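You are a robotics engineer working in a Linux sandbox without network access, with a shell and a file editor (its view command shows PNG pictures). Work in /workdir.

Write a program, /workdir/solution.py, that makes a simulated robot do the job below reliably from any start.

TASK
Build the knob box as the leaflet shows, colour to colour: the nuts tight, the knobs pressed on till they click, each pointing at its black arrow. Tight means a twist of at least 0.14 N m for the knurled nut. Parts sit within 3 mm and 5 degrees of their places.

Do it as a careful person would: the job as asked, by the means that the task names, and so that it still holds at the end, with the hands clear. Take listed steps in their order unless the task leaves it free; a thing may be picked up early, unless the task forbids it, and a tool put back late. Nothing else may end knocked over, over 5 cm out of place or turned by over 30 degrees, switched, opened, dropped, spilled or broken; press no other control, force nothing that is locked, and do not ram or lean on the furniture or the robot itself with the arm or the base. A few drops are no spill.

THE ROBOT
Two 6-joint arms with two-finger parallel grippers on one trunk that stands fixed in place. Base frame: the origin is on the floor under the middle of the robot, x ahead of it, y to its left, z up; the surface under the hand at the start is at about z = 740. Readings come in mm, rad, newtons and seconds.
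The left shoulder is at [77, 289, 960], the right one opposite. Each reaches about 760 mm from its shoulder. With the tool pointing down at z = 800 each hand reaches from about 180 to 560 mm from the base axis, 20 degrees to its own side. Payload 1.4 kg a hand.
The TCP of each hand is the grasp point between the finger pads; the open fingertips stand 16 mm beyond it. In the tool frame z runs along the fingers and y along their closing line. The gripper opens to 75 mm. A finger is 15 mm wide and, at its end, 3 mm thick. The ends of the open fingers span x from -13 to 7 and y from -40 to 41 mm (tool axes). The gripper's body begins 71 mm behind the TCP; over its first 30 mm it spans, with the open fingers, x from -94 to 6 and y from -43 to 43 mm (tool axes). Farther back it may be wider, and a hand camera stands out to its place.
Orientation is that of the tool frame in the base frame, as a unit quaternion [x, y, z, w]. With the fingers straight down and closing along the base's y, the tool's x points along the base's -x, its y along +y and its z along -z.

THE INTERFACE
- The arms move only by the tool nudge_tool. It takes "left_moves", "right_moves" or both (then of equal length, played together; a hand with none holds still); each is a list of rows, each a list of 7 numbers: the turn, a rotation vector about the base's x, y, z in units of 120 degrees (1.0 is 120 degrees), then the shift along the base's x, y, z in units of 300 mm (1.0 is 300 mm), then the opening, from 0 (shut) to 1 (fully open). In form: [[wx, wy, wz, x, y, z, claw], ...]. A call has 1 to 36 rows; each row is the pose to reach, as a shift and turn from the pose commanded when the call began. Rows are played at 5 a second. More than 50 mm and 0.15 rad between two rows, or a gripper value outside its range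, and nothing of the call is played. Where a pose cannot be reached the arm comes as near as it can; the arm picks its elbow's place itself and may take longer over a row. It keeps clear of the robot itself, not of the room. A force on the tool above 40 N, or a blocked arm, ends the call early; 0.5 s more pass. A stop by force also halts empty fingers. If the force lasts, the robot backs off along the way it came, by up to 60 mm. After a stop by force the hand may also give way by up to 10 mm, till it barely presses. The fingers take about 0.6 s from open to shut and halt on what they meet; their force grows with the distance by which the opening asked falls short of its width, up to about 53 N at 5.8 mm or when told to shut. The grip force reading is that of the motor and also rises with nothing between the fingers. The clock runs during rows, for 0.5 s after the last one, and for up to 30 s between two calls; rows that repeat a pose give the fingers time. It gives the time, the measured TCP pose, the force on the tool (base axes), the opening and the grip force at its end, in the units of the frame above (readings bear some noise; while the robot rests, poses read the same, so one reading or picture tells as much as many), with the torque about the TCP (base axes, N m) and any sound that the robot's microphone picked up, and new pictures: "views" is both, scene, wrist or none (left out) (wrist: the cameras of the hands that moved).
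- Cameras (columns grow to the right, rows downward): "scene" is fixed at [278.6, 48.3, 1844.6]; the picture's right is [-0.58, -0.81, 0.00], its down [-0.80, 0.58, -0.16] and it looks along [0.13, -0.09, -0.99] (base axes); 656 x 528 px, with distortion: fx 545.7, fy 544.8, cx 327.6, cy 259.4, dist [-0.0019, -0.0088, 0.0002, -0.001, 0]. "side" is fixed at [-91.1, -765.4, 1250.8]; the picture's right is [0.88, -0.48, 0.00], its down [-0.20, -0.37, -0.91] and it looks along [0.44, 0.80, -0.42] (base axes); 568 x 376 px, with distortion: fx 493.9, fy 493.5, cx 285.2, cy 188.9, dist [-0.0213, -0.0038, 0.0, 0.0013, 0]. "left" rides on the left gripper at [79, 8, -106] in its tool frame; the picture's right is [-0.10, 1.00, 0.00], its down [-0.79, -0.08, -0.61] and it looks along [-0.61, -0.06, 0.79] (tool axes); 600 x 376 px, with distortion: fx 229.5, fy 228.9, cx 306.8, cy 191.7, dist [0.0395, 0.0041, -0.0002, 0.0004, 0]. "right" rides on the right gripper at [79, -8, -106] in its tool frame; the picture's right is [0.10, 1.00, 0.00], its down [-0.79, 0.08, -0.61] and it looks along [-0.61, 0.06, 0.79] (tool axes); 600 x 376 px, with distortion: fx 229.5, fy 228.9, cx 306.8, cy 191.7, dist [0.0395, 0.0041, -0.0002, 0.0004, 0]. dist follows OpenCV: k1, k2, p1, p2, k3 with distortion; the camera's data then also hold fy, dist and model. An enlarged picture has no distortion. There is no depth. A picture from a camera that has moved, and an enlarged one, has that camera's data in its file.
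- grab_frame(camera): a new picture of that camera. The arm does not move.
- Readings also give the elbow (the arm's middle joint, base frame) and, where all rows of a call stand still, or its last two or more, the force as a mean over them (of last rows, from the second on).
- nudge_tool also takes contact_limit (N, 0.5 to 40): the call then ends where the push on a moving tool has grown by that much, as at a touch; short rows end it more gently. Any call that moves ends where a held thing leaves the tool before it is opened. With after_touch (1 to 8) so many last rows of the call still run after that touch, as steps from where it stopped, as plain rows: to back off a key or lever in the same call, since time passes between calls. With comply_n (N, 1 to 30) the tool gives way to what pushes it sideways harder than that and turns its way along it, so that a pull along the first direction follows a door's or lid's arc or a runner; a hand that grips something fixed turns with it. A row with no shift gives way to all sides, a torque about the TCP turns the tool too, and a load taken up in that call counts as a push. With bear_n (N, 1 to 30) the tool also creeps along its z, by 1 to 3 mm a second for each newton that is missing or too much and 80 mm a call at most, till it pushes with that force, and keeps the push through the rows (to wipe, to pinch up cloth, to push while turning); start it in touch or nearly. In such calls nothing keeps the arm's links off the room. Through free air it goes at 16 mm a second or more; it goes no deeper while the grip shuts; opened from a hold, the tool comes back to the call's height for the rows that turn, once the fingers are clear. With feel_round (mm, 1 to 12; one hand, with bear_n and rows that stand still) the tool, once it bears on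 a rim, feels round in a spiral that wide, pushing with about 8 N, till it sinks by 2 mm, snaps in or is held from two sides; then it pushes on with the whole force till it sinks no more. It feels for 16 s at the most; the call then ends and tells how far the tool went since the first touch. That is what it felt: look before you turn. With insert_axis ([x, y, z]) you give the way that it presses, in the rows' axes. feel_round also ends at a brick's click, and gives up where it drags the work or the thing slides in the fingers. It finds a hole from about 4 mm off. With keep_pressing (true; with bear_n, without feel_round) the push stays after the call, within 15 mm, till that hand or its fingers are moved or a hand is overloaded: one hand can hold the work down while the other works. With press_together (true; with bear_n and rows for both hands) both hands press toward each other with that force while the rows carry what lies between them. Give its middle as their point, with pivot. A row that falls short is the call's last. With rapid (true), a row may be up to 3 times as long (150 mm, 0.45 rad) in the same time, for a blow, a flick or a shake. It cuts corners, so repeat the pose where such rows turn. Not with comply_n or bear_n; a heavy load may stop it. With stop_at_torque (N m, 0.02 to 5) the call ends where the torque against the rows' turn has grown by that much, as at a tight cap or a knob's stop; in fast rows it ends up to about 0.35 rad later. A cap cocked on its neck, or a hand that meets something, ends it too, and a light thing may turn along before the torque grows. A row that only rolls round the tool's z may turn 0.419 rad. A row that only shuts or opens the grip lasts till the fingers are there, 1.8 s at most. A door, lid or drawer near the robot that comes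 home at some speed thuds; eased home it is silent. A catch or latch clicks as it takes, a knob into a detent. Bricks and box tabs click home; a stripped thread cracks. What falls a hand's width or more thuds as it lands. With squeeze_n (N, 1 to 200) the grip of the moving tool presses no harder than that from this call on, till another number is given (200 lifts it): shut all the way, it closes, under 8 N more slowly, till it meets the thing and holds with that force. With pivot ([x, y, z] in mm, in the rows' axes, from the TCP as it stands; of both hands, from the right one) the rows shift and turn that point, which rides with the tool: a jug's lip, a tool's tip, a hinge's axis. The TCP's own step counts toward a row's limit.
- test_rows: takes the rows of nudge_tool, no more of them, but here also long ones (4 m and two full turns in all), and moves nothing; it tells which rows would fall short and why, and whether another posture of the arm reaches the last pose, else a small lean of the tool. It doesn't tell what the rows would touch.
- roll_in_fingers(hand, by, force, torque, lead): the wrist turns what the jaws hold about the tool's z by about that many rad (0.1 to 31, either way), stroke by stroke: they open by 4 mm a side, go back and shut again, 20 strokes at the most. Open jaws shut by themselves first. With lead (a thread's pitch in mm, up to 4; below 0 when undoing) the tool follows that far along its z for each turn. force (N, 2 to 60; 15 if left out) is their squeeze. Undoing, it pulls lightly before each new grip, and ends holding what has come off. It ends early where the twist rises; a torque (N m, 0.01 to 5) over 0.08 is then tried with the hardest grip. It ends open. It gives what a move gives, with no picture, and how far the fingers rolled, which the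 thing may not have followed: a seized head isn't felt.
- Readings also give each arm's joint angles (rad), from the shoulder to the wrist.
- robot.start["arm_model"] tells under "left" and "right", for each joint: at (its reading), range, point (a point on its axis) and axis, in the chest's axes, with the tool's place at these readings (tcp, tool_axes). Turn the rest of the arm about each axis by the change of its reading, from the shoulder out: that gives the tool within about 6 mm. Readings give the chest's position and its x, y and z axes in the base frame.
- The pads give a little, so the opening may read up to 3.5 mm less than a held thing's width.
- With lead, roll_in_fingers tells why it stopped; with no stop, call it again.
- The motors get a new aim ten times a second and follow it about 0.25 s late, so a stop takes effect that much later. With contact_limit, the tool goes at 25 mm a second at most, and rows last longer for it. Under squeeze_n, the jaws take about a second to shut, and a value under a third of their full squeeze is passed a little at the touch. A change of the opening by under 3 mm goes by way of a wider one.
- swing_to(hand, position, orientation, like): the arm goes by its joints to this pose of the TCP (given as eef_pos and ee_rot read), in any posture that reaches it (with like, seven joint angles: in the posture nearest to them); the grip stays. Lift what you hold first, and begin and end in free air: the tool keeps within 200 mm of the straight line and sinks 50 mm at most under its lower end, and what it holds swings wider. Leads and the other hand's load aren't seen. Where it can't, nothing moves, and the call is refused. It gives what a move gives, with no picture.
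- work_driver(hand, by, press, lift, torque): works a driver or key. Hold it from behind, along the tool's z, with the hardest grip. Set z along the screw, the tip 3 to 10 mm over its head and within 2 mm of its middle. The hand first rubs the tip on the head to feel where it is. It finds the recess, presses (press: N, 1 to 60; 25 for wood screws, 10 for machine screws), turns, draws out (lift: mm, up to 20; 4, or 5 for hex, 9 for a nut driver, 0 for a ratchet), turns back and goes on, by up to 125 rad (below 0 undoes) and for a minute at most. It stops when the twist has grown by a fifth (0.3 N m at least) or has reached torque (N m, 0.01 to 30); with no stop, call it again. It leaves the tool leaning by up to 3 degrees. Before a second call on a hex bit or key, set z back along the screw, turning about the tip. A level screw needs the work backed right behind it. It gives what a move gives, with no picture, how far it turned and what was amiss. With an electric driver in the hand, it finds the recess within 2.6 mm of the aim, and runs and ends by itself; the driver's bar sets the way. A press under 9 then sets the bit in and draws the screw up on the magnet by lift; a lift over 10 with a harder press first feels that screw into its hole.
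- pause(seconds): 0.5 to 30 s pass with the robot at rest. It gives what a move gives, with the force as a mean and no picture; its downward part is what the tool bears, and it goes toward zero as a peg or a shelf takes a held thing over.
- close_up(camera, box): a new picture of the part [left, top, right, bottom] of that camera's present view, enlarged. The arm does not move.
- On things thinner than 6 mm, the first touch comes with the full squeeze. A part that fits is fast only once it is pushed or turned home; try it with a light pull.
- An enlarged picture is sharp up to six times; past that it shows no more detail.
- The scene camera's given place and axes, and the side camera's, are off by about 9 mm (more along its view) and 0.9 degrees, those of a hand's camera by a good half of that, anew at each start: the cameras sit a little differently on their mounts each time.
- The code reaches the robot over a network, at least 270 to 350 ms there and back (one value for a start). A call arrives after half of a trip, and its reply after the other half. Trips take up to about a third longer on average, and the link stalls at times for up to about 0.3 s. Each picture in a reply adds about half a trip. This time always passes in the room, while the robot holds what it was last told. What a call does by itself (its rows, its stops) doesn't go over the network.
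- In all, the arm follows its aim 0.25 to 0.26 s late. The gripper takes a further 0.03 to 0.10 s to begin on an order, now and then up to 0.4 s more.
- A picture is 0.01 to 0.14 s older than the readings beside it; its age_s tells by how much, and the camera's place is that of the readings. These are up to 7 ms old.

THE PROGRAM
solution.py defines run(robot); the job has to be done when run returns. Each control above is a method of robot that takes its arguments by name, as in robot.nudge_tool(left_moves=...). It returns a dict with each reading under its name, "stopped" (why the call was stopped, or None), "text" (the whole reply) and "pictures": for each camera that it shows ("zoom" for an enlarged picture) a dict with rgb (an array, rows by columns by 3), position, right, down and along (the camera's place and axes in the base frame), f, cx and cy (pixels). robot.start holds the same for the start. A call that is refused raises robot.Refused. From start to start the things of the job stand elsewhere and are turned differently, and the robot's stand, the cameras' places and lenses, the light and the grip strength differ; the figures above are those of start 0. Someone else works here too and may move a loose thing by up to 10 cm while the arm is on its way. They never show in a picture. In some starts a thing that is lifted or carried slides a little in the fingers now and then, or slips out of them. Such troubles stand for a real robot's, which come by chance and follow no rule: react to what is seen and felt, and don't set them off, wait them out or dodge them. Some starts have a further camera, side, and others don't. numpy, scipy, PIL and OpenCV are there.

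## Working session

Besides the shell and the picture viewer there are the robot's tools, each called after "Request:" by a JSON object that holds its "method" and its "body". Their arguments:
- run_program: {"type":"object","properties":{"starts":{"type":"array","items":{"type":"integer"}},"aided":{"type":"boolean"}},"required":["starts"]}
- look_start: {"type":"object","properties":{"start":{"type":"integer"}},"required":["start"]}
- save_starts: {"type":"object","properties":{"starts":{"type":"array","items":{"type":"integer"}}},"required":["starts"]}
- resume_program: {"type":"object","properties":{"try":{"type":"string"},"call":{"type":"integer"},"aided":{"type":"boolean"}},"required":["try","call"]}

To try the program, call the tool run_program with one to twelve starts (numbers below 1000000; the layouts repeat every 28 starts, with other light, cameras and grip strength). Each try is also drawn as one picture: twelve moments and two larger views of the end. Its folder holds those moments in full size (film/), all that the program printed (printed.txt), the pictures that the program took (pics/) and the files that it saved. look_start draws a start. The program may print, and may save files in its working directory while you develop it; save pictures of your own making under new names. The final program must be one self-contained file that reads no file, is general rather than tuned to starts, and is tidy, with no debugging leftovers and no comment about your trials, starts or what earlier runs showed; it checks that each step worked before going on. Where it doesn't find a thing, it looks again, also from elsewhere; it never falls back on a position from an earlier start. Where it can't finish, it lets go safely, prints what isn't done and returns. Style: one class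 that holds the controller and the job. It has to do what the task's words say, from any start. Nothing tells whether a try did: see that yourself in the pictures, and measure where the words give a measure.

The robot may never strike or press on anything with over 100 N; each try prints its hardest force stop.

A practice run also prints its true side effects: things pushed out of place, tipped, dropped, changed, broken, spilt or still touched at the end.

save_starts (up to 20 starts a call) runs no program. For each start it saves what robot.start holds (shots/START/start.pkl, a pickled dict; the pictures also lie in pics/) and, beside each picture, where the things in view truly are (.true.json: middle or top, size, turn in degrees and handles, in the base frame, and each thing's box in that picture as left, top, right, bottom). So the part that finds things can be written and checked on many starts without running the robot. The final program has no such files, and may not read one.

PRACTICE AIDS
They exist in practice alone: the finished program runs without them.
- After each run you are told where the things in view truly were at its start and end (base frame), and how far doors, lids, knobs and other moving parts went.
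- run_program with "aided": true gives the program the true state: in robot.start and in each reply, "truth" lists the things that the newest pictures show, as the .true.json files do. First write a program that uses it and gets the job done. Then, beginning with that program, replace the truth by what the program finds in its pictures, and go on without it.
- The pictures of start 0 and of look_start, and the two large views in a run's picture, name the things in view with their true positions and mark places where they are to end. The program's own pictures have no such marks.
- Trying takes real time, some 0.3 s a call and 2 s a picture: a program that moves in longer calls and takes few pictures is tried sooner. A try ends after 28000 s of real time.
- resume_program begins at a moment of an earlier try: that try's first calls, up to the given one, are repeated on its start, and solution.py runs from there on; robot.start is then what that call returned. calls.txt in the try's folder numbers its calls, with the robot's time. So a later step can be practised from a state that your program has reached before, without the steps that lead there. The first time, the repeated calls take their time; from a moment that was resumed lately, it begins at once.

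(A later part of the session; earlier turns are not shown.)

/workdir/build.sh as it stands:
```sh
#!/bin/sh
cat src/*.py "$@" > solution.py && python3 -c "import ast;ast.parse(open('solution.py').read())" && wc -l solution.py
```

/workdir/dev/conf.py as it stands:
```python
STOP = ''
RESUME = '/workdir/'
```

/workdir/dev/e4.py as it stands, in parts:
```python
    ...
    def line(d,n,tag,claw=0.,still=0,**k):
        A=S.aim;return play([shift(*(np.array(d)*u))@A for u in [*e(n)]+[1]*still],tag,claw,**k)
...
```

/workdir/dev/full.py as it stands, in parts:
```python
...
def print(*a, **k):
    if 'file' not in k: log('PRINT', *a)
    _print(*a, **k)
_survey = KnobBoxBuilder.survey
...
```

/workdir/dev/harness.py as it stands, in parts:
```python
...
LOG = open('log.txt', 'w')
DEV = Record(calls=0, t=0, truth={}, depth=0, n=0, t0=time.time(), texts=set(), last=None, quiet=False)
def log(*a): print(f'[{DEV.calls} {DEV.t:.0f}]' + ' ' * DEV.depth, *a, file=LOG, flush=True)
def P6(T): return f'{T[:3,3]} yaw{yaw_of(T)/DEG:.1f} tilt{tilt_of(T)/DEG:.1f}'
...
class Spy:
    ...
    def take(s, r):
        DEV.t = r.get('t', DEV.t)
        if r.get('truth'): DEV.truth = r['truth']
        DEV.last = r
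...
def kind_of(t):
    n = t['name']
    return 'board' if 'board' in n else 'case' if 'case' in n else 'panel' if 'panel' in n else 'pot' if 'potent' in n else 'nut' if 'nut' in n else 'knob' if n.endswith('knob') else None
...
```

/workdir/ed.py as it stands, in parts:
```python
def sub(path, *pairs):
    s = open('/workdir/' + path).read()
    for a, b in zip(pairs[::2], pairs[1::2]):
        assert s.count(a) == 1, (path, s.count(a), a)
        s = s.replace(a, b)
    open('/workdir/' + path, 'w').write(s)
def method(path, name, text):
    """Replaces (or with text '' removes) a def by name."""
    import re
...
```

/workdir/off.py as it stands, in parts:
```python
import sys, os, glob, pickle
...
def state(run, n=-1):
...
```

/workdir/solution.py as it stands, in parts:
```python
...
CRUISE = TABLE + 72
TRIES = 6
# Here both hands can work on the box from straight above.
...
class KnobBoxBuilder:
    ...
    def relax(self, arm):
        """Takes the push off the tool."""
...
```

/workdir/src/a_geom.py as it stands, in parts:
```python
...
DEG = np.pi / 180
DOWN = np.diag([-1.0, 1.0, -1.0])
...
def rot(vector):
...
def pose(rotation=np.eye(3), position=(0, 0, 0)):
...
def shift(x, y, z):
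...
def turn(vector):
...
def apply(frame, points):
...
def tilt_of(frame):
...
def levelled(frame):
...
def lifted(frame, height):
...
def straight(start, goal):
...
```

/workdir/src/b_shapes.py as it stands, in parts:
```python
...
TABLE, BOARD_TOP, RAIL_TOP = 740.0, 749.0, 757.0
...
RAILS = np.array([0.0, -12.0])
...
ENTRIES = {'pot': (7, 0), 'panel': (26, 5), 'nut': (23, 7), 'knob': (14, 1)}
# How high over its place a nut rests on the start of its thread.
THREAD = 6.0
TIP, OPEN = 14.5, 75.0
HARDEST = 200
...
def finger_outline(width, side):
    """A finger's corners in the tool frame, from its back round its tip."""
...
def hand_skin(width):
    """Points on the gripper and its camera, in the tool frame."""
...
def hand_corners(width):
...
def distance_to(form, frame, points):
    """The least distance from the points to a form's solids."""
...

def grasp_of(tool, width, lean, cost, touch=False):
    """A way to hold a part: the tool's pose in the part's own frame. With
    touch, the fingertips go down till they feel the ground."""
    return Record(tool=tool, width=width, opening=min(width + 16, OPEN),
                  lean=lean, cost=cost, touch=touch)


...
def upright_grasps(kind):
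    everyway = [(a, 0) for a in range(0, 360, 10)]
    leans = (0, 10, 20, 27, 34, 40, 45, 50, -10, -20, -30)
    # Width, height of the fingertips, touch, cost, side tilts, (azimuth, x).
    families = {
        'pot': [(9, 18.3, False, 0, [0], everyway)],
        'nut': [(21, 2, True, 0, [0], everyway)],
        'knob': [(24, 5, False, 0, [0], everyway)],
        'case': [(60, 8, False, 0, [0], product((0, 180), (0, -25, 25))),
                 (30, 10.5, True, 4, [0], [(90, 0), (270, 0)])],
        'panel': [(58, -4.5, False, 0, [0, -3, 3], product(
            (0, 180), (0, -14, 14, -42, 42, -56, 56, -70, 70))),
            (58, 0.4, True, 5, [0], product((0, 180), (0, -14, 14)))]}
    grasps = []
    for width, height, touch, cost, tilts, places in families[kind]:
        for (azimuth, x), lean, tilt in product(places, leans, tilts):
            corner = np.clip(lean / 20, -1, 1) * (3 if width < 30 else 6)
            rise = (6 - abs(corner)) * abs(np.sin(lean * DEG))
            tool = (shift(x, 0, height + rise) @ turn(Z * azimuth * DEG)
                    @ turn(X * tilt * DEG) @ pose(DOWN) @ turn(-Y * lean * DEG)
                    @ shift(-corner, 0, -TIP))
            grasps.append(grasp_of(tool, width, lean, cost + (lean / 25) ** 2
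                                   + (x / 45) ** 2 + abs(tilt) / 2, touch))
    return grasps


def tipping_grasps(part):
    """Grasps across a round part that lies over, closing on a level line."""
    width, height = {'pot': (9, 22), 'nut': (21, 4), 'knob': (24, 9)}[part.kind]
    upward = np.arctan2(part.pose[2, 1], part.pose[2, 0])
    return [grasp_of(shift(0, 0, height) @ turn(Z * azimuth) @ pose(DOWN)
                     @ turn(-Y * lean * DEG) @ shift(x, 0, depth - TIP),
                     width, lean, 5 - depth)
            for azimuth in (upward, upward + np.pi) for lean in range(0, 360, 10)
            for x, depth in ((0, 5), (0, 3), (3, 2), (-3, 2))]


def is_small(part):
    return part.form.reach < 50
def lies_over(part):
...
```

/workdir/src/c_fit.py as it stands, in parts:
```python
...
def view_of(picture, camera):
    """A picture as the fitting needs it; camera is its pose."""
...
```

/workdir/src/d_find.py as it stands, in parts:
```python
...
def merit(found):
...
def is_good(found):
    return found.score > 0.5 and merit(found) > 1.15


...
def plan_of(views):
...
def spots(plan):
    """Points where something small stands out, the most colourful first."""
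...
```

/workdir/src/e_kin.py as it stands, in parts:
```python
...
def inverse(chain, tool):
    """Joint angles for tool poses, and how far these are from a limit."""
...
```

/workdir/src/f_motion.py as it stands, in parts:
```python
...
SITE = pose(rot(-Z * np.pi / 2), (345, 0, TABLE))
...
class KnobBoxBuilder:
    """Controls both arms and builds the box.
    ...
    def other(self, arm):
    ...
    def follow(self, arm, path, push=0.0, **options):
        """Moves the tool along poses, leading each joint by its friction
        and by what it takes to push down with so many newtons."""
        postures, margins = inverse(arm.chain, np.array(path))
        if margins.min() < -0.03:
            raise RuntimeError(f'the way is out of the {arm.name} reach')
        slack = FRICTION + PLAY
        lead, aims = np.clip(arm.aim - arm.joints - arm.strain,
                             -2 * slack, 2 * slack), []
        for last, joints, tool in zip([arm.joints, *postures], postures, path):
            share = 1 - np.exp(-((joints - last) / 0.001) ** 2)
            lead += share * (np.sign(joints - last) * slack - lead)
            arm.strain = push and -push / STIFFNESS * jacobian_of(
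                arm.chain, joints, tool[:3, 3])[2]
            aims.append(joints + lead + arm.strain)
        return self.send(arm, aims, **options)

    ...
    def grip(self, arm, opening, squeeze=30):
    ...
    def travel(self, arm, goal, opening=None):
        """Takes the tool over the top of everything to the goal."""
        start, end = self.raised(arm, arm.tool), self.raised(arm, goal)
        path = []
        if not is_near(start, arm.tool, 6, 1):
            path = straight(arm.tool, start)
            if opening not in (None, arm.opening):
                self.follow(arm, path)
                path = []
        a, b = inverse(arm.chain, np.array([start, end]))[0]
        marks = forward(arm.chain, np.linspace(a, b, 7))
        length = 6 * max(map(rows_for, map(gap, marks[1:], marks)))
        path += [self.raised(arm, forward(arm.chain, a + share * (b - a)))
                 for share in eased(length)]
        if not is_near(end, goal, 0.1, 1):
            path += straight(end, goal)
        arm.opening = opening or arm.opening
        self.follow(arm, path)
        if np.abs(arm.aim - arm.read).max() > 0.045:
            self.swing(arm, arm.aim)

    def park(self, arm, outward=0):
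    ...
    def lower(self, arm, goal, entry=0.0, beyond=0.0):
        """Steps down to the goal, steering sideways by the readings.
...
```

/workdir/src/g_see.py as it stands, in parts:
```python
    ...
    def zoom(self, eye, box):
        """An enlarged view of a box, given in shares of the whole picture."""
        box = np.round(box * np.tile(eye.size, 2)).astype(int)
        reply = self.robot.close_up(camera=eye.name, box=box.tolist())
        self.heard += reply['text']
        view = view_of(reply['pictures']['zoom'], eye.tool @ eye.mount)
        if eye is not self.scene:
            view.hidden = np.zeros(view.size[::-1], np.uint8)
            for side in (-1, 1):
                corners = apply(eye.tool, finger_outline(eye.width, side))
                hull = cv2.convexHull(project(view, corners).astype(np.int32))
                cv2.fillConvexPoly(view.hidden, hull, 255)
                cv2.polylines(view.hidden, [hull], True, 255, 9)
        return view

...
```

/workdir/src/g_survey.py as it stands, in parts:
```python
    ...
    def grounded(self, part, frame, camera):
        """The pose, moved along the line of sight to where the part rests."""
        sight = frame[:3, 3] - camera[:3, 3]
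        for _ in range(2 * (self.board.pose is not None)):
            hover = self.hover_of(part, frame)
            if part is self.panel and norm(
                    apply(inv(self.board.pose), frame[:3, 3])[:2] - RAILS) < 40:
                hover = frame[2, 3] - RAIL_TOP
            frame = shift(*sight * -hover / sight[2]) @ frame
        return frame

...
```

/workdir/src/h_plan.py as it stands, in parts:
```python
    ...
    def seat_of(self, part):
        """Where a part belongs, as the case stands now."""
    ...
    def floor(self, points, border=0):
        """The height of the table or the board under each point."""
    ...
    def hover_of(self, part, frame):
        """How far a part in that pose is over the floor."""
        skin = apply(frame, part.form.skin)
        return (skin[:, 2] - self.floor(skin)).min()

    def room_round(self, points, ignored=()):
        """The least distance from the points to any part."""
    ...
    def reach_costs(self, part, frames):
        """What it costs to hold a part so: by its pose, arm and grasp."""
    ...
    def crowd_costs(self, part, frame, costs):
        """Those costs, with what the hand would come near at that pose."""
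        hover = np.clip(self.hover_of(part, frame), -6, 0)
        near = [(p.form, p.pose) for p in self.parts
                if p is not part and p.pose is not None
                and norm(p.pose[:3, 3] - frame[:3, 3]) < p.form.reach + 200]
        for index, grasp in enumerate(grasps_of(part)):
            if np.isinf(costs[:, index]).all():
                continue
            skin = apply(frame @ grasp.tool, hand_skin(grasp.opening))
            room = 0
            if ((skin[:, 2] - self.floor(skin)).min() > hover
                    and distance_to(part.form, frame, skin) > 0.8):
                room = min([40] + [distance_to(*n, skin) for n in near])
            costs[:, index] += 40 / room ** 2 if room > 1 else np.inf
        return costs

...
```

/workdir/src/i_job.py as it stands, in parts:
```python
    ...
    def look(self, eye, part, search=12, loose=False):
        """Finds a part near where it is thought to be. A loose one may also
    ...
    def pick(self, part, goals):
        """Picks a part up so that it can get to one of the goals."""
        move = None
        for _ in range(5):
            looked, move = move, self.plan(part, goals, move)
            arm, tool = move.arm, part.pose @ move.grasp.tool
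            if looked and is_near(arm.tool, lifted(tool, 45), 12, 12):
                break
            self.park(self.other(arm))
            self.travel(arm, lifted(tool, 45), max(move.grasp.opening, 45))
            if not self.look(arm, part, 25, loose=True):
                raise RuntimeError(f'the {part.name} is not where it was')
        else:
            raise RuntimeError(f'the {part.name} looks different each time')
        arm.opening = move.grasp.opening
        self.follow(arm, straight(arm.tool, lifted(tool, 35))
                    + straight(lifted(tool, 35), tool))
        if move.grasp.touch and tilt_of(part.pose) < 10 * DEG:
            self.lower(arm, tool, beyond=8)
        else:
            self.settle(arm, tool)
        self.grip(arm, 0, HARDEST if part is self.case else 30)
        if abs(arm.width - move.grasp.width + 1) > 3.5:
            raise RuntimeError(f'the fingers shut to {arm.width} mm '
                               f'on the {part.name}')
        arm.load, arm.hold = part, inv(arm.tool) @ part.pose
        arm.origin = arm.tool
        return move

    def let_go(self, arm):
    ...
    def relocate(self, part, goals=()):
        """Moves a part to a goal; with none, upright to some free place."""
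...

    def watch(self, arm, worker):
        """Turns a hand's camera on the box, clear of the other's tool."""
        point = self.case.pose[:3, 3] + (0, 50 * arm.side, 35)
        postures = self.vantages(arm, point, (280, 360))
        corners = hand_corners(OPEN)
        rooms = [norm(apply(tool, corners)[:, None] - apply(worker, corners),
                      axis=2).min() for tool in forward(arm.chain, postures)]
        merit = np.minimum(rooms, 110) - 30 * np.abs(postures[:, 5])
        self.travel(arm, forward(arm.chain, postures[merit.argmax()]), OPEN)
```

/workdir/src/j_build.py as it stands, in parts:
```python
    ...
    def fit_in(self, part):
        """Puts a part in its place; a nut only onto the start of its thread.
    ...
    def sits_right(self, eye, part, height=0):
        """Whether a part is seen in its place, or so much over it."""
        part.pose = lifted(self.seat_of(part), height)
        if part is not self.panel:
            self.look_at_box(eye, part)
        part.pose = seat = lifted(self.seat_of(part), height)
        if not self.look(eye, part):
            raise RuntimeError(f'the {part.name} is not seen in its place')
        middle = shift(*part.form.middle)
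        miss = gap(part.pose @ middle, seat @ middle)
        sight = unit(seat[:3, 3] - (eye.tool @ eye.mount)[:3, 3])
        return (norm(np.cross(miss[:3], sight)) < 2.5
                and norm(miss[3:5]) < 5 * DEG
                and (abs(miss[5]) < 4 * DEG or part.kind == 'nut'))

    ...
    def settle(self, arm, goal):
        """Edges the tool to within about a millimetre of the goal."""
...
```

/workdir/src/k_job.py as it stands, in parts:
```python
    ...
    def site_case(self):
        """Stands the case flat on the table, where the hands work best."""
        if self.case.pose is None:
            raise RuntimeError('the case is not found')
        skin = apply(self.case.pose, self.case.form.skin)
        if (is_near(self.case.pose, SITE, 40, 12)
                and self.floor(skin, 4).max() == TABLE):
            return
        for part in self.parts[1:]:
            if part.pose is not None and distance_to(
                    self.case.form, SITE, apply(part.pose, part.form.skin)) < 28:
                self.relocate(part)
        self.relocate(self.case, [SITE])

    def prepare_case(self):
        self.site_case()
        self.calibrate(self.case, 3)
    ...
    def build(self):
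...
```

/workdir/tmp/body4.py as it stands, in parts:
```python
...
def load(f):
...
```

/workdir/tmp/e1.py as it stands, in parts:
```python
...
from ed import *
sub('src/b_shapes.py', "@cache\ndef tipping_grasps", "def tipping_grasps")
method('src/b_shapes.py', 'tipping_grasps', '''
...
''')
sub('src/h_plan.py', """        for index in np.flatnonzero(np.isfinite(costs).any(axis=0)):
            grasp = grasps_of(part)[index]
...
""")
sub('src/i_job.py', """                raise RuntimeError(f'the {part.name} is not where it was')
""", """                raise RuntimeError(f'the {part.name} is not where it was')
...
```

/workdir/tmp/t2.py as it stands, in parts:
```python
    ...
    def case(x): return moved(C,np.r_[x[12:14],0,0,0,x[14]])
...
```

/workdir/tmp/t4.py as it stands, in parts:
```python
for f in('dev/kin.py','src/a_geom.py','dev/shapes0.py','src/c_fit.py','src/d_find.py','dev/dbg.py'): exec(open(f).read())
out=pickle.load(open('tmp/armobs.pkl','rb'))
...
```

```bash
cd /workdir && cat surv.py | head -60; sed -n '328,362p' runs/025_start15/calls.txt | cut -c1-150; ls runs/025_start15/pics | sed -n '1,4p;$p'; ls runs/025_start15/pics | wc -l
```

```text
import sys, os, pickle
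os.makedirs('/workdir/tmp/sv%s' % sys.argv[1], exist_ok=True); os.chdir('/workdir/tmp/sv%s' % sys.argv[1]); os.system('rm -rf ov')
import glob
exec(compile(''.join(open(f).read() for f in sorted(glob.glob('/workdir/src/*.py')) + ['/workdir/dev/harness.py']), 'all.py', 'exec'))
class Fake:
    class Refused(Exception): pass
    def __init__(s, n):
        d = s.d = pickle.load(open(f'/workdir/runs/022_start{n}/tiles.pkl', 'rb')); s.start = d['start']; w = d['whole']
        s.big = cv2.resize(w['rgb'], None, fx=5, fy=5, interpolation=cv2.INTER_CUBIC); s.f = 5 * w['f']; s.c = 5 * (np.array([w['cx'], w['cy']]) + .5) - .5
        for box, z in d['tiles']:
            k = s.f / z['f']; M = np.float32([[k, 0, s.c[0] - k * z['cx']], [0, k, s.c[1] - k * z['cy']]])
            im = cv2.imdecode(z['rgb'], 1); ref = w['rgb'][box[1]:box[3], box[0]:box[2]]; g = np.median((ref + 1.) / (cv2.resize(im, ref.shape[1::-1], interpolation=cv2.INTER_AREA) + 1.), axis=(0, 1))
            cv2.warpAffine(np.clip(im * np.where(im.max(2, keepdims=True) > 248, 1, g), 0, 255).astype(np.uint8), M, s.big.shape[1::-1], s.big, cv2.INTER_CUBIC, cv2.BORDER_TRANSPARENT)
    def close_up(s, camera, box):
        w = s.d['whole']; k = 656 / (5 * (box[2] - box[0])); o = 5 * np.array(box[:2])
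        src = s.big if k > .8 else cv2.GaussianBlur(s.big, (0, 0), .6 / k)
        im = cv2.warpAffine(src, np.float32([[k, 0, -k * o[0]], [0, k, -k * o[1]]]), (656, 527), flags=cv2.INTER_CUBIC)
        if k < .8: im = np.clip(im + np.random.normal(0, 2.5, im.shape), 0, 255).astype(np.uint8)
        c = k * (s.c - o)
        return dict(text='', pictures=dict(zoom=dict(w, rgb=im, f=k * s.f, cx=c[0], cy=c[1])))
class Done(Exception): pass
def park(self, arm, outward=0):
    if outward: raise Done
KnobBoxBuilder.park = park
_sp = spots
def spots(plan):
    P = _sp(plan); im = plan.rgb[..., ::-1].copy(); b = DEV.b
    Q = [p for p in P if apply(inv(b.board.pose), p)[1] < 190 and b.room_round(p[None]) > 6]
    for i, p in enumerate(Q[:36]):
        c = (int((p[1] + 660) / 1.5), int((p[0] - 170) / 1.5)); cv2.circle(im, c, 2, (255, 0, 255), -1); cv2.putText(im, str(i), (c[0] + 9, c[1] - 9), 0, .4, (0, 0, 255))
    cv2.imwrite(f'/workdir/tmp/plan{n}.png', im); return P
_ss = KnobBoxBuilder.search_small
def ss(self, *a):
    r = _ss(self, *a); DEV.doubt = [(round(float(m), 2), p.name, f[:2, 3].round().tolist()) for m, p, f in r if self.room_round(apply(f, [p.form.middle])) > 3]; return r
KnobBoxBuilder.search_small = ss
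for n in sys.argv[1:]:
    r = Fake(n); b = DEV.b = KnobBoxBuilder(Spy(r)); t = time.process_time(); DEV.calls = c0 = int(n) * 100
    try: b.find_board(); b.survey(b.parts)
    except Done: pass
    T = [t_ for t_ in r.d['truth'] + r.start['truth'] if kind_of(t_)]; out = []; D = []
    for p in b.parts:
        if p.pose is None: out.append(f'{p.name} MISSING'); continue
        m = apply(p.pose, {'pot': [0, -4.5, 20]}.get(p.kind, p.form.middle))
        tt = min((t_ for t_ in T if kind_of(t_) == p.kind and (p.kind == 'nut' or t_['name'].startswith(p.colour))), key=lambda t_: norm(m - t_['centre']))
        D.append((p, m - tt['centre'], tt))
    if not D: print(n, 'nothing'); continue
    med = np.median([d for _, d, _ in D], axis=0)
    for p, d, tt in D:
        dy = wrap(yaw_of(p.pose) - tt['yaw'] * DEG) / DEG * (p.kind != 'nut'); ti = tilt_of(p.pose) / DEG
        if norm((d - med)[:2]) > 12 or abs(d[2]) > 4 or abs(dy) > 12 or abs(ti - tt['tilt']) > 13: out.append(f"{p.name} {d - med * [1,1,0]} dyaw {dy:.0f} tilt {ti:.0f}/{tt['tilt']}")
    print(n, f'{DEV.calls - c0} pics {time.process_time() - t:.0f}s', med, out, DEV.doubt, flush=True)
328 560.8 s nudge_tool
329 565.7 s nudge_tool
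330 566.1 s close_up
331 566.8 s close_up
332 567.3 s close_up
333 567.9 s close_up
334 569.9 s close_up
335 572.2 s close_up
336 576.3 s close_up
337 577.0 s close_up
338 577.7 s close_up
339 578.4 s close_up
340 579.3 s close_up
341 579.9 s close_up
342 580.5 s close_up
343 581.5 s close_up
344 582.6 s close_up
345 583.3 s close_up
346 583.9 s close_up
347 584.5 s close_up
348 585.5 s close_up
349 586.5 s close_up
350 587.1 s close_up
351 587.8 s close_up
352 588.8 s close_up
353 589.5 s close_up
354 590.1 s close_up
355 591.1 s close_up
356 591.8 s close_up
357 601.1 s close_up
358 612.1 s nudge_tool
359 614.6 s nudge_tool
360 614.9 s close_up
361 615.5 s close_up
362 616.1 s close_up
000_left.json
000_left.png
000_right.json
000_right.png
849_zoom.png
1258
```

```bash
cd /workdir && python3 - <<'E'
from ed import *
sub('src/b_shapes.py',
"# How high over its place a nut", "# The weights (N) under which an arm sags.\nWEIGHTS = {'case': 5.0, 'panel': 1.0}\n# How high over its place a nut",
'''def grasp_of(tool, width, lean, cost, touch=False):
    """A way to hold a part: the tool's pose in the part's own frame. With
    touch, the fingertips go down till they feel the ground."""''',
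'''def grasp_of(tool, width, lean, cost, touch):
    """A way to hold a part: the tool's pose in the part's own frame. With
    touch, the fingertips feel their way down from so many mm higher."""''',
"'pot': [(9, 18.3, False, 0,", "'pot': [(9, 16, 4.5, 0,",
"'nut': [(21, 2, True, 0,", "'nut': [(21, 2, 0.5, 0,",
"'knob': [(24, 5, False, 0,", "'knob': [(24, 5, 0, 0,",
"(60, 8, False, 0,", "(60, 8, 0, 0,",
"(30, 10.5, True, 4,", "(30, 10.5, 1, 4,",
"(58, -4.5, False, 0,", "(58, -4.5, 0, 0,",
"(58, 0.4, True, 5,", "(58, 0.4, 1, 5,")
method('src/b_shapes.py','tipping_grasps','''
def tipping_grasps(part):
    """Grasps across a round part that lies over, closing on a level line."""
    width, height, touch = {'pot': (9, 28, 1), 'nut': (21, 4, 0),
                            'knob': (24, 9, 0)}[part.kind]
    upward = np.arctan2(part.pose[2, 1], part.pose[2, 0])
    return [grasp_of(shift(0, 0, height) @ turn(Z * azimuth) @ pose(DOWN)
                     @ turn(-Y * lean * DEG) @ shift(x, 0, depth - TIP),
                     width, lean, 5 - depth, touch)
            for azimuth in (upward, upward + np.pi) for lean in range(0, 360, 10)
            for x, depth in ((0, 5), (0, 3), (3, 2), (-3, 2))]
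''')
sub('src/f_motion.py',
'''        and by what it takes to push down with so many newtons."""
''','''        and by what it takes to bear the load and to push down with so many
        newtons."""
        push -= WEIGHTS.get(arm.load and arm.load.kind, 0)
''',
"if np.abs(arm.aim - arm.read).max() > 0.045:", "if np.abs(arm.aim - arm.strain - arm.read).max() > 0.045:")
sub('src/d_find.py', "return found.score > 0.5 and merit(found) > 1.15", "return found.score > 0.5 and merit(found) > 1.15 and found.count > 30")
sub('src/g_survey.py', '''            hover = self.hover_of(part, frame)
            if part is self.panel and norm(
                    apply(inv(self.board.pose), frame[:3, 3])[:2] - RAILS) < 40:
                hover = frame[2, 3] - RAIL_TOP
''','''            hover = self.hover_of(part, frame)
''')
sub('src/h_plan.py', '''        """How far a part in that pose is over the floor."""
''','''        """How far a part in that pose is over the floor or its rails."""
        place = apply(inv(self.board.pose), frame[:3, 3])[:2]
        if part is self.panel and (np.abs(place - RAILS) < (50, 38)).all():
            return frame[2, 3] - RAIL_TOP
''',
'''            skin = apply(frame @ grasp.tool, hand_skin(grasp.opening))
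''','''            skin, shut = (apply(frame @ grasp.tool, hand_skin(width))
                          for width in (grasp.opening, grasp.width + 2.5))
''',
"distance_to(part.form, frame, skin) > 0.8", "distance_to(part.form, frame, shut) > 0.8")
sub('src/g_see.py','''            for side in (-1, 1):
                corners = apply(eye.tool, finger_outline(eye.width, side))
''','''            bodies = [apply(eye.tool, finger_outline(eye.width, side))
                      for side in (-1, 1)]
            if self.other(eye).load:
                bodies.append(apply(self.other(eye).tool, np.vstack([
                    hand_corners(OPEN), *product((-94, 40), (-43, 43), [-150])])))
            for corners in bodies:
''')
sub('src/i_job.py','''        arm.opening = move.grasp.opening
        self.follow(arm, straight(arm.tool, lifted(tool, 35))
                    + straight(lifted(tool, 35), tool))
        if move.grasp.touch and tilt_of(part.pose) < 10 * DEG:
            self.lower(arm, tool, beyond=8)
        else:
            self.settle(arm, tool)
        self.grip(arm, 0, HARDEST if part is self.case else 30)
        if abs(arm.width - move.grasp.width + 1) > 3.5:
            raise RuntimeError(f'the fingers shut to {arm.width} mm '
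                               f'on the {part.name}')
        arm.load, arm.hold = part, inv(arm.tool) @ part.pose
        arm.origin = arm.tool
        return move
''','''        self.seize(arm, part, move.grasp)
        return move

    def seize(self, arm, part, grasp):
        tool = part.pose @ grasp.tool
        arm.opening = grasp.opening
        self.follow(arm, straight(arm.tool, lifted(tool, 35))
                    + straight(lifted(tool, 35), lifted(tool, grasp.touch)))
        if grasp.touch and (part.kind != 'nut' or tilt_of(part.pose) < 10 * DEG):
            if part.kind == 'pot' and not lies_over(part):
                self.grip(arm, grasp.width + 6)
            self.lower(arm, tool, beyond=8)
        else:
            self.settle(arm, tool)
        self.grip(arm, 0, 30 if is_small(part) else HARDEST)
        if not -6.5 < arm.width - grasp.width < 2.5:
            raise RuntimeError(f'the fingers shut to {arm.width} mm '
                               f'on the {part.name}')
        arm.load, arm.hold = part, inv(arm.tool) @ part.pose
        arm.origin = arm.tool
''',
'''    def watch(self, arm, worker):''','''    def clear(self, large, frame, margin):
        """Moves the small parts away from a place for a large one."""
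        for part in filter(is_small, self.parts):
            if part.pose is not None and distance_to(
                    large.form, frame, apply(part.pose, part.form.skin)) < margin:
                self.relocate(part)

    def pull_nearer(self, part):
        """Hooks both fingers behind the panel and pulls it a little way."""
        self.clear(part, part.pose, 30)
        arm = self.arms[int(part.pose[1, 3] < 0)]
        edge = turn(Z * np.sign(part.pose[0, 1]) * np.pi / 2)
        hook = (edge @ shift(part.form.high[0, 1] + 12, 0, 1) @ pose(DOWN)
                @ turn(-Y * 30 * DEG) @ shift(-6, 0, -TIP))
        self.park(self.other(arm))
        self.travel(arm, lifted(part.pose @ hook, 45), 60)
        if not self.look(arm, part, 25, loose=True):
            raise RuntimeError(f'the {part.name} is not where it was')
        tool, outward = part.pose @ hook, (levelled(part.pose) @ edge)[:3, 0]
        self.follow(arm, straight(arm.tool, tool))
        behind = lifted(tool, self.lower(arm, tool, beyond=15) + 1)
        self.follow(arm, [shift(*-way * outward) @ behind
                          for way in (*range(0, 37, 4), 36, 36, 30, 26)])
        part.pose = shift(*-28 * outward) @ part.pose

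    def watch(self, arm, worker):''')
sub('src/k_job.py','''        for part in self.parts[1:]:
            if part.pose is not None and distance_to(
                    self.case.form, SITE, apply(part.pose, part.form.skin)) < 28:
                self.relocate(part)
''','''        self.clear(self.case, SITE, 28)
''',
'''                    self.relocate(part)
                eye = self.fit_in(part)''','''                    self.relocate(part)
                if part is self.panel and np.isinf(self.reach_costs(
                        part, [shift(12, 0, 0) @ part.pose])).all():
                    self.pull_nearer(part)
                eye = self.fit_in(part)''')
sub('src/j_build.py','''        return (norm(np.cross(miss[:3], sight)) < 2.5
                and norm(miss[3:5]) < 5 * DEG
                and (abs(miss[5]) < 4 * DEG or part.kind == 'nut'))''','''        return norm(np.cross(miss[:3], sight)) < 2.5 and (
            part.kind == 'nut'
            or norm(miss[3:5]) < 5 * DEG and abs(miss[5]) < 4 * DEG)''')
E
cat dev/full.py; ./mk "mount panel" runs/025_start8/state_261.pkl
```

```text
for _n in ('site_case', 'relocate', 'withdraw', 'watch'): trace(_n)
trace('survey', lambda b, r, *a: log('SURVEY', '; '.join(f'{p.name} ' + ('NONE' if p.pose is None else '%.0f %.0f y%.0f t%.0f' % (*p.pose[:2, 3], yaw_of(p.pose) / DEG, tilt_of(p.pose) / DEG)) for p in a[0])))
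_attempt = KnobBoxBuilder.attempt
def attempt(self, step, *a):
    tag = step.__name__ + ' ' + ' '.join(x.name for x in a if hasattr(x, 'name'))
    done = vars(self).setdefault('dev_done', [])
    if tag in done: return True
    if STOP and any(STOP in d for d in done) and 'withdraw' not in tag: return True
    log('STEP', tag); r = _attempt(self, step, *a)
    if r and 'withdraw' not in tag:
        done.append(tag)
        if DEV.last.get('left_eef_pos') is None or 1: self.note(self.robot.pause(seconds=0.5))
        save_state(self, tag)
    return r
KnobBoxBuilder.attempt = attempt
_print = print
def print(*a, **k):
    if 'file' not in k: log('PRINT', *a)
    _print(*a, **k)
_survey = KnobBoxBuilder.survey
def survey(self, *a):
    DEV.quiet = True
    try: return _survey(self, *a)
    finally: DEV.quiet = False
KnobBoxBuilder.survey = survey
def run(robot):
    try:
        if robot.start.get('t', 0) > 1:
            b = load_state(robot, RESUME)
        else: b = DEV.b = KnobBoxBuilder(Spy(robot))
        b.build()
    except Exception: log(traceback.format_exc())
    log('END')
2091 solution.py
```

Request:
{"method": "resume_program", "body": {"try": "025_start8", "call": 261, "aided": true}}

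```text
start 8: the program ran to its end; ended at 740 s after 303 calls; force stops 0; side effects: none; picture: runs/026_start8/film.png
truly, at the start (base frame, mm): knob box case middle [413.0, 31.0, 757.0], turned -17.0 degrees; red potentiometer middle [625.0, 128.0, 769.0], turned 47.0 degrees; yellow potentiometer middle [439.0, 322.0, 763.0], turned -52.0 degrees; green potentiometer middle [693.0, -118.0, 769.0], turned -42.0 degrees; blue potentiometer middle [378.0, 152.0, 760.0], turned -142.0 degrees; front panel middle [593.0, -35.0, 758.0], turned -90.0 degrees; knurled nut middle [477.0, 265.0, 753.0], turned 92.0 degrees; red knob middle [593.0, -248.0, 758.0], turned -43.0 degrees; knurled nut middle [603.0, 304.0, 753.0], turned 162.0 degrees; yellow knob middle [507.0, -152.0, 758.0], turned 0.0 degrees; knurled nut middle [446.0, -321.0, 748.0], turned 160.0 degrees; green knob middle [485.0, -246.0, 758.0], turned 53.0 degrees; knurled nut middle [596.0, -369.0, 753.0], turned 175.0 degrees; blue knob middle [553.0, -197.0, 758.0], turned -110.0 degrees; blue wiping cloth middle [575.0, -538.0, 754.0], its own corners [[701.0, -649.0, 741.0], [703.0, -458.0, 741.0], [451.0, -447.0, 741.0], [445.0, -606.0, 741.0]], 45% lying open
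truly, at the end (base frame, mm): knob box case middle [340.0, 1.0, 752.0], turned -90.0 degrees; red potentiometer middle [338.0, 85.0, 768.0], turned -90.0 degrees; yellow potentiometer middle [339.0, 29.0, 768.0], turned -90.0 degrees; green potentiometer middle [339.0, -27.0, 768.0], turned -89.0 degrees; blue potentiometer middle [338.0, -83.0, 768.0], turned -90.0 degrees; front panel middle [593.0, -35.0, 758.0], turned -90.0 degrees; knurled nut middle [477.0, 265.0, 753.0], turned 92.0 degrees; red knob middle [593.0, -248.0, 758.0], turned -43.0 degrees; knurled nut middle [603.0, 304.0, 753.0], turned 162.0 degrees; yellow knob middle [507.0, -152.0, 758.0], turned 0.0 degrees; knurled nut middle [446.0, -321.0, 748.0], turned 160.0 degrees; green knob middle [485.0, -246.0, 758.0], turned 53.0 degrees; knurled nut middle [596.0, -369.0, 753.0], turned 175.0 degrees; blue knob middle [553.0, -197.0, 758.0], turned -110.0 degrees
Mishap: the way is out of the right reach
Mishap: the way is out of the right reach
Mishap: the way is out of the right reach
Mishap: the way is out of the right reach
Mishap: the way is out of the right reach
Mishap: the way is out of the right reach
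Not done: fitting the panel, fitting the red nut, tightening the red nut, fitting the yellow nut, tightening the yellow nut, fitting the green nut, tightening the green nut, fitting the blue nut, tightening the blue nut, fitting the red knob, fitting the yellow knob, fitting the green knob, fitting the blue knob
```

```bash
cd /workdir && ./lg 026_start8 | head -40
```

```text
[261 465] resumed at t 465.2
[261 465] STEP mount panel
[261 465] site_case 
[262 470] travel left [210. 330. 960.] miss [-1.1 -3.3 -1.6 -1.3 0.1 0.]
[262 470] ERR travel the way is out of the right reach
[262 470] PRINT Mishap: the way is out of the right reach
[262 470] withdraw 
[262 470] survey 
[291 494] travel left [246. 150. 960.] miss [-0.6 -1.6 0.2 0.2 -0.2 -0.1]
[292 497] travel right [246. -150. 960.] miss [-0.4 0. 2. -0.4 -0.4 0.]
[317 497] SURVEY case 336 2 y-90 t0; panel 590 -33 y-90 t1; red nut 439 -311 y-0 t28; yellow nut 594 -368 y0 t0; green nut 473 267 y-0 t1; blue nut 599 306 y-0 t0; red knob 590 -247 y-42 t0; yellow knob 505 -152 y-1 t7; green knob 483 -248 y54 t11; blue knob 5
[317 497] site_case 
[318 519] travel left [210. 330. 960.] miss [-1.1 -3.2 -1.3 -0.9 -0.1 0.1]
[318 519] ERR travel the way is out of the right reach
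[318 519] PRINT Mishap: the way is out of the right reach
[318 519] withdraw 
[319 521] travel right [210. -330. 960.] miss [-0.1 0.9 0.4 0.7 -0.2 -0.1]
[319 521] survey 
[347 545] travel left [246. 150. 960.] miss [0.4 1.3 1.6 0.2 -0.3 0.]
[348 548] travel right [246. -150. 960.] miss [-0.7 0.4 2.1 -0.3 -0.6 0.]
[373 548] SURVEY case 336 2 y-90 t0; panel 590 -33 y-90 t1; red nut 438 -311 y-0 t28; yellow nut 473 267 y-0 t1; green nut 594 -368 y-0 t0; blue nut 599 306 y-0 t0; red knob 590 -247 y-42 t1; yellow knob 505 -152 y-1 t7; green knob 483 -248 y54 t10; blue knob 
[373 548] site_case 
[374 571] travel left [210. 330. 960.] miss [-0.7 -0.3 -0.5 -0.9 -0.2 0.]
[374 571] ERR travel the way is out of the right reach
[374 571] PRINT Mishap: the way is out of the right reach
[374 571] withdraw 
[375 573] travel right [210. -330. 960.] miss [0.2 1.3 -0.2 0.8 0.3 0.]
[375 573] survey 
[404 597] travel left [246. 150. 960.] miss [0.2 1.4 0.5 0.3 -0.1 0.]
[405 600] travel right [246. -150. 960.] miss [1.8 -1.6 0.8 -0.3 -0.3 -0.]
[430 600] SURVEY case 336 2 y-90 t0; panel 590 -33 y-90 t1; red nut 438 -311 y0 t28; yellow nut 473 267 y-0 t1; green nut 594 -368 y-0 t0; blue nut 599 306 y0 t0; red knob 590 -247 y-42 t0; yellow knob 506 -152 y-1 t7; green knob 483 -248 y55 t10; blue knob 55
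[430 600] site_case 
[431 622] travel left [210. 330. 960.] miss [0.1 -1.5 -1.8 -0.8 0.5 0.]
[431 622] ERR travel the way is out of the right reach
[431 622] PRINT Mishap: the way is out of the right reach
[431 622] withdraw 
[432 625] travel right [210. -330. 960.] miss [0.6 0.8 -0.8 0.8 0.2 -0.3]
[432 625] survey 
[461 649] travel left [246. 150. 960.] miss [0.9 0.4 0.2 0.4 -0.4 -0.1]
[462 652] travel right [246. -150. 960.] miss [0.7 0.7 2.1 -0.3 -0.3 -0.1]
```

```bash
cd /workdir && export OMP_NUM_THREADS=1 OPENBLAS_NUM_THREADS=1 && python3 - <<'E'
exec(open('/workdir/off.py').read())
np.set_printoptions(precision=2)
for run in ('025_start8','025_start7'):
  b=state(run,3)
  for y in (-35,15,65,165):
    P=pose(rot(-Z*np.pi/2),(593,y,757))
    for a in b.arms:
        print(y,a.name,np.array([inverse(a.chain,P@turn(Z*np.pi/2)@shift(41,0,1)@pose(DOWN)@turn(-Y*l*DEG)@shift(-6,0,-TIP))[1] for l in (20,30,35,40,45,50)]))
E
```

```text
-35 left [-0.13 -0.13 -0.13 -0.13 -0.13  0.03]
-35 right [-0.13 -0.13 -0.13  0.04  0.26  0.39]
15 left [-0.13 -0.13 -0.13 -0.13  0.2   0.34]
15 right [-0.13 -0.13 -0.13 -0.13 -0.13  0.16]
65 left [-0.13 -0.13  0.01  0.26  0.4   0.5 ]
65 right [-0.13 -0.13 -0.13 -0.13 -0.13 -0.13]
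165 left [-0.13  0.21  0.38  0.51  0.61  0.69]
165 right [-0.13 -0.13 -0.13 -0.13 -0.13 -0.13]
-35 left [-0.13 -0.13 -0.13 -0.13 -0.13 -0.13]
-35 right [-0.13 -0.13  0.07  0.28  0.41  0.52]
15 left [-0.13 -0.13 -0.13 -0.13 -0.13  0.2 ]
15 right [-0.13 -0.13 -0.13 -0.13  0.19  0.34]
65 left [-0.13 -0.13 -0.13  0.03  0.26  0.39]
65 right [-0.13 -0.13 -0.13 -0.13 -0.13 -0.07]
165 left [-0.13 -0.13  0.22  0.38  0.5   0.6 ]
165 right [-0.13 -0.13 -0.13 -0.13 -0.13 -0.13]
```

```bash
cd /workdir && python3 - <<'E'
from ed import *
method('src/i_job.py','pull_nearer','''
    def pull_nearer(self, part):
        """Sets the fingertips in the panel's two middle holes and pulls it
        along its rails."""
        edge = turn(Z * np.sign(part.pose[0, 1]) * np.pi / 2)
        hook = (shift(0, 3, 2) @ edge @ pose(DOWN) @ turn(-Y * 45 * DEG)
                @ shift(-6, 0, -TIP))
        arm = max(self.arms, key=lambda a: inverse(a.chain, part.pose @ hook)[1])
        self.park(self.other(arm))
        self.travel(arm, lifted(part.pose @ hook, 45), 53)
        if not self.look(arm, part, 25, loose=True):
            raise RuntimeError(f'the {part.name} is not where it was')
        tool, outward = part.pose @ hook, (levelled(part.pose) @ edge)[:3, 0]
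        self.follow(arm, straight(arm.tool, lifted(tool, 5)))
        tool = lifted(tool, self.lower(arm, tool, beyond=8))
        self.follow(arm, [shift(*-way * outward) @ tool
                          for way in range(0, 31, 3)], push=4)
        self.relax(arm)
        part.pose = shift(*-26 * outward) @ part.pose
''')
method('src/i_job.py','clear','')
sub('src/k_job.py','''        self.clear(self.case, SITE, 28)
''','''        for part in self.parts[1:]:
            if part.pose is not None and distance_to(
                    self.case.form, SITE, apply(part.pose, part.form.skin)) < 28:
                self.relocate(part)
''')
sub('dev/full.py',"'watch'):","'watch', 'pull_nearer'):")
E
./mk "mount panel" runs/025_start8/state_261.pkl; sed -i 's/^TRIES = 6/TRIES = 2/' solution.py
```

```text
2088 solution.py
```

Request:
{"method": "resume_program", "body": {"try": "025_start8", "call": 261, "aided": true}}

```text
start 8: the program ran to its end; ended at 539 s after 41 calls; force stops 0; side effects: none; picture: runs/027_start8/film.png
truly, at the start (base frame, mm): knob box case middle [413.0, 31.0, 757.0], turned -17.0 degrees; red potentiometer middle [625.0, 128.0, 769.0], turned 47.0 degrees; yellow potentiometer middle [439.0, 322.0, 763.0], turned -52.0 degrees; green potentiometer middle [693.0, -118.0, 769.0], turned -42.0 degrees; blue potentiometer middle [378.0, 152.0, 760.0], turned -142.0 degrees; front panel middle [593.0, -35.0, 758.0], turned -90.0 degrees; knurled nut middle [477.0, 265.0, 753.0], turned 92.0 degrees; red knob middle [593.0, -248.0, 758.0], turned -43.0 degrees; knurled nut middle [603.0, 304.0, 753.0], turned 162.0 degrees; yellow knob middle [507.0, -152.0, 758.0], turned 0.0 degrees; knurled nut middle [446.0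, -321.0, 748.0], turned 160.0 degrees; green knob middle [485.0, -246.0, 758.0], turned 53.0 degrees; knurled nut middle [596.0, -369.0, 753.0], turned 175.0 degrees; blue knob middle [553.0, -197.0, 758.0], turned -110.0 degrees; blue wiping cloth middle [575.0, -538.0, 754.0], its own corners [[701.0, -649.0, 741.0], [703.0, -458.0, 741.0], [451.0, -447.0, 741.0], [445.0, -606.0, 741.0]], 45% lying open
truly, at the end (base frame, mm): knob box case middle [340.0, 1.0, 752.0], turned -90.0 degrees; red potentiometer middle [339.0, 85.0, 768.0], turned -91.0 degrees; yellow potentiometer middle [339.0, 29.0, 768.0], turned -91.0 degrees; green potentiometer middle [339.0, -27.0, 768.0], turned -90.0 degrees; blue potentiometer middle [339.0, -83.0, 768.0], turned -90.0 degrees; front panel middle [340.0, 1.0, 765.0], turned -90.0 degrees; knurled nut middle [477.0, 265.0, 753.0], turned 92.0 degrees; red knob middle [593.0, -248.0, 758.0], turned -43.0 degrees; knurled nut middle [603.0, 304.0, 753.0], turned 162.0 degrees; yellow knob middle [507.0, -152.0, 758.0], turned 0.0 degrees; knurled nut middle [446.0, -321.0, 748.0], turned 160.0 degrees; green knob middle [485.0, -246.0, 758.0], turned 53.0 degrees; knurled nut middle [596.0, -369.0, 753.0], turned 175.0 degrees; blue knob middle [553.0, -197.0, 758.0], turned -110.0 degrees
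The box is built.
```

```bash
cd /workdir && ./lg 027_start8 400 | head -60
```

```text
[261 465] resumed at t 465.2
[261 465] STEP mount panel
[261 465] site_case 
[261 465] pull_nearer panel
[262 470] travel left [210. 330. 960.] miss [-0.5 -2.9 -1. -1.3 0.1 -0.2]
[263 475] travel right [589.7 -32.1 818.5] miss [1.6 -0.7 1.4 0.1 -0.5 -0.]
[264 475] find 0264_001 panel s0.88 m0.87 n540 d [-3.8 0.6 -0.4 -0.1 -1.1 -0.] [588.8 -31.5 756.6] yaw-89.8 tilt0.5 0.5s
[270 483] lower [0.8 -0.6 6.2] (0.0 0.1 z3.1 F1) (-0.7 -0.1 z-0.9 F2) (-0.3 0.6 z-2.7 F1) (-0.5 0.7 z-3.2 F3) (-0.5 0.7 z-3.3 F4) rot [0.3 0.2 -0.2]
[272 487] fit_in panel
[272 487] pick panel 
[272 487] plan panel right lean 34 w 58 final True [332.9 0.2 764.] yaw-90.1 tilt0.0
[274 495] travel right [562.1 -76.7 812.5] miss [-0.9 1.5 0.1 0.3 0.5 0.1]
[275 495] find 0275_002 panel s0.90 m0.84 n464 d [10.1 -2.9 -1.7 -0.2 -0.2 -1.3] [572.8 -34.5 754.9] yaw-91.1 tilt0.3 0.4s
[275 495] plan panel right lean 40 w 58 final True [332.9 0.2 764.] yaw-90.1 tilt0.0
[276 499] settle [0.9 -0.8 0.9 -0.2 -0.2 -0.4]
[277 501] grip right (0, 200) 57.2 F [0. 0.2 1.5]
[277 501] watch left 
[278 504] travel left [304.3 144.9 988.2] miss [-0. -0.2 0.9 -0.3 -0.1 -0.3]
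[279 504] find 0279_003 case s0.77 m0.98 n1593 d [3.2 4.1 -4.3 -0.1 0.7 -0.1] [336. 4.3 736.7] yaw-90.2 tilt0.7 0.9s
[280 509] travel right [332.7 -47.3 823.2] miss [1.2 1.5 2.6 0.5 -0.4 -0.1]
[281 509] find 0281_004 panel s0.91 m1.02 n372 d [1.2 2.2 -2. 0.2 -0.5 0.1] [332.7 0.8 807.1] yaw-89.9 tilt0.3 0.3s
[295 525] lower [-3.4 -3.4 47.7] (-2.8 -2.9 z39.8 F-0) (-0.4 -0.3 z36.6 F0) (-2.0 -1.2 z31.1 F-0) (2.6 1.5 z30.9 F1) (0.9 2.0 z28.3 F-0) (-0.7 0.7 z25.8 F0) (-0.5 0.3 z22.8 F0) (-1.4 -0.8 z18.5 F-1) (-0.8 -1.7 z14.4 F-2) (0.2 1.1 z12.9 F0) (0.4 1.0 z9.8 F0) (0.1 1.1 z7.6 F0) (0.5 0.4 z6.6 F2) (0.1 1.3 z6.4 F4) rot [-0.6 0. -0.1]
[297 528] grip right (75.0,) 75.0 F [-0.2 -0.1 0.5]
[299 529] find 0299_005 panel s0.87 m1.00 n503 d [0.2 0.1 0.7 0.2 -0.1 0.2] [336.5 4.4 760.4] yaw-90.0 tilt0.2 0.6s
[299 529] SEAT panel True [0.2 0.1 0.7 0.2 -0.1 0.2] TRUE [0. 0. 0. 0.] tilt 0
[300 532] STATE mount panel real 84s cpu 6s
[300 532] STEP withdraw 
[300 532] withdraw 
[301 534] travel left [210. 330. 960.] miss [0.1 -1. -0.7 0. 0.4 -0.4]
[302 539] travel right [210. -330. 960.] miss [0.2 -0.8 -0.6 0.1 -0. -0.4]
[302 539] PRINT The box is built.
[302 539] END
```

```bash
cd /workdir && nproc && free -g | head -2 && df -h . | tail -1 && du -sh runs && python3 - <<'E'
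from ed import *
sub('src/i_job.py',"for way in range(0, 31, 3)], push=4)","for way in range(0, 40, 3)], push=4)", "shift(*-26 * outward)", "shift(*-22 * outward)")
sub('dev/harness.py',"if r.get('truth'): DEV.truth = r['truth']","if r.get('truth'): DEV.truth = r['truth']; DEV.all.update({(t['name'], tuple(t['centre'])): t for t in r['truth'] if kind_of(t)})",
 "quiet=False)\ndef log","quiet=False, all={})\ndef log")
s=open('dev/full.py').read()
a=s.index("_survey = KnobBoxBuilder.survey"); b=s.index("def run(robot)")
s=s[:a]+'''_survey = KnobBoxBuilder.survey
def survey(self, wanted):
    DEV.quiet = True; DEV.all = {}; c = DEV.calls
    try: _survey(self, wanted)
    finally: DEV.quiet = False
    out = []
    for t in DEV.all.values():
        ps = [p for p in wanted if p.kind == kind_of(t) and (p.kind == 'nut' or t['name'].startswith(p.colour))]
        if not ps or kind_of(t) == 'nut' and self.case.pose is not None and any(n.built and norm(self.seat_of(n)[:2, 3] - t['centre'][:2]) < 12 for n in self.nuts): continue
        e = lambda p: 999 if p.pose is None else norm(apply(p.pose, {'pot': [0, -4.5, 20]}.get(p.kind, p.form.middle)) - t['centre'])
        p = min(ps, key=e)
        if e(p) > 16 or abs(tilt_of(p.pose) / DEG - t['tilt']) > 20: out.append(f"BAD {t['name']} {t['centre']} t{t['tilt']} off {e(p):.0f}" + ('' if p.pose is None else f' t{tilt_of(p.pose) / DEG:.0f}'))
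        elif t['tilt'] > 10: out.append(f"ok {p.name} {t['centre']} t{t['tilt']}")
    log('CHECK', DEV.calls - c, 'calls', '; '.join(out))
KnobBoxBuilder.survey = survey
def packed(view): return dict(png=cv2.imencode('.png', view.rgb)[1], camera=view.camera, f=view.f, centre=view.centre, hidden=None if view.hidden is None else cv2.imencode('.png', view.hidden)[1])
_zoom = KnobBoxBuilder.zoom
def zoom(self, eye, box):
    v = _zoom(self, eye, box)
    if DEV.quiet:
        os.makedirs('sv', exist_ok=True); pickle.dump(dict(packed(v), eye=eye.name, box=box, truth=DEV.last.get('truth')), open(f'sv/{DEV.calls:04d}.pkl', 'wb'))
    return v
KnobBoxBuilder.zoom = zoom
class Dropper:
    """Lets the listed parts fall once, somewhere on their way."""
    def __init__(s, robot): s._r = robot; s.rng = np.random.default_rng(int(abs(robot.start['left_eef_pos'][0]) * 10) + SEED); s.left = list(DROPS)
    def __getattr__(s, name): return getattr(s._r, name)
    def nudge_tool(s, **k):
        arm = DEV.b.arms['right_moves' in k]; key = arm.name + '_moves'; rows = k[key]
        if not (arm.load and arm.load.name in s.left and len(rows) > 9 and DEV.travelling): return s._r.nudge_tool(**k)
        s.left.remove(arm.load.name); n = s.rng.integers(4, len(rows) - 1)
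        rows = [list(r) for r in rows[:n + 4]]
        for r in rows[n:]: r[6] = min((arm.width + 6) / 75, 1)
        s._r.nudge_tool(**{key: rows}); r = dict(s._r.nudge_tool(**{key: [[0] * 7]}))
        log('DROPPED', arm.load.name, 'row', n, 'of', len(k[key]), r[arm.name + '_eef_pos']); r['stopped'] = 'dropped'; return r
_travel = KnobBoxBuilder.travel
def travel(self, *a):
    DEV.travelling = True
    try: return _travel(self, *a)
    finally: DEV.travelling = False
KnobBoxBuilder.travel = travel; DEV.travelling = False
'''+s[b:]
s=s.replace("        b.build()","        b.robot = Dropper(b.robot); b.build()")
open('dev/full.py','w').write(s)
open('mk','w').write('''#!/bin/sh
# [DROPS="'red pot',"] [SEED=n] [EXTRA=file] mk [STOP tag] [RESUME state file]
printf "STOP = '%s'\\nRESUME = '/workdir/%s'\\nDROPS = [%s]\\nSEED = %s\\n" "$1" "$2" "$DROPS" "${SEED:-0}" > dev/conf.py
./build.sh dev/harness.py dev/conf.py dev/full.py $EXTRA
''')
E
python3 - <<'E'
exec(open('/workdir/off.py').read())
import json
b=state('025_start15')
vs=[]
fs=sorted(glob.glob('/workdir/runs/025_start15/pics/*_zoom.json'))
print(fs[:3], open(fs[0]).read()[:600])
print([f[-13:-10] for f in fs if 325<int(f[-13:-10])<345])
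E
```

```text
2
               total        used        free      shared  buff/cache   available
Mem:               3           0           3           0           0           3
/dev/vda        252G  5.7G   76G   7% /
3.6G	runs
['/workdir/runs/025_start15/pics/004_zoom.json', '/workdir/runs/025_start15/pics/005_zoom.json', '/workdir/runs/025_start15/pics/006_zoom.json'] {"position": [807.5, -124.6, 2093.6], "right": [0.5328, 0.8462, 0.0], "down": [0.8002, -0.5038, -0.3253], "along": [-0.2753, 0.1733, -0.9456], "f": 1375.2, "cx": 628.4, "cy": 497.4, "age_s": 0.023}
['326', '327', '328', '332', '333', '334', '335', '336', '337', '338', '339', '340', '341', '342', '343', '344']
```

```bash
cd /workdir && export OMP_NUM_THREADS=1 OPENBLAS_NUM_THREADS=1 && cat > tmp/sv15.py <<'E'
exec(open('/workdir/off.py').read())
import json
b=state('025_start15')
def pic(n):
    f=f'/workdir/runs/025_start15/pics/{n}_zoom'; d=json.load(open(f+'.json')); d['rgb']=cv2.imread(f+'.png')[...,::-1].copy(); return view_of(d,b.scene.mount)
plan=plan_of([pic(n) for n in range(332,336)])
for p in b.parts[1:]:
    if is_small(p): p.pose=None
P=spots(plan); im=plan.rgb[...,::-1].copy()
Q=[p for p in P if apply(inv(b.board.pose),p)[1]<190 and b.room_round(p[None],[b.case])>6]
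for i,p in enumerate(Q[:40]):
    c=(int((p[1]+660)/1.5),int((p[0]-170)/1.5)); cv2.circle(im,c,2,(255,0,255),-1); cv2.putText(im,str(i),(c[0]+9,c[1]-9),0,.4,(0,0,255))
cv2.imwrite('/workdir/tmp/plan.png',cv2.resize(im,None,fx=1.6,fy=1.6))
E
python3 tmp/sv15.py
```

```text
(no output)
```

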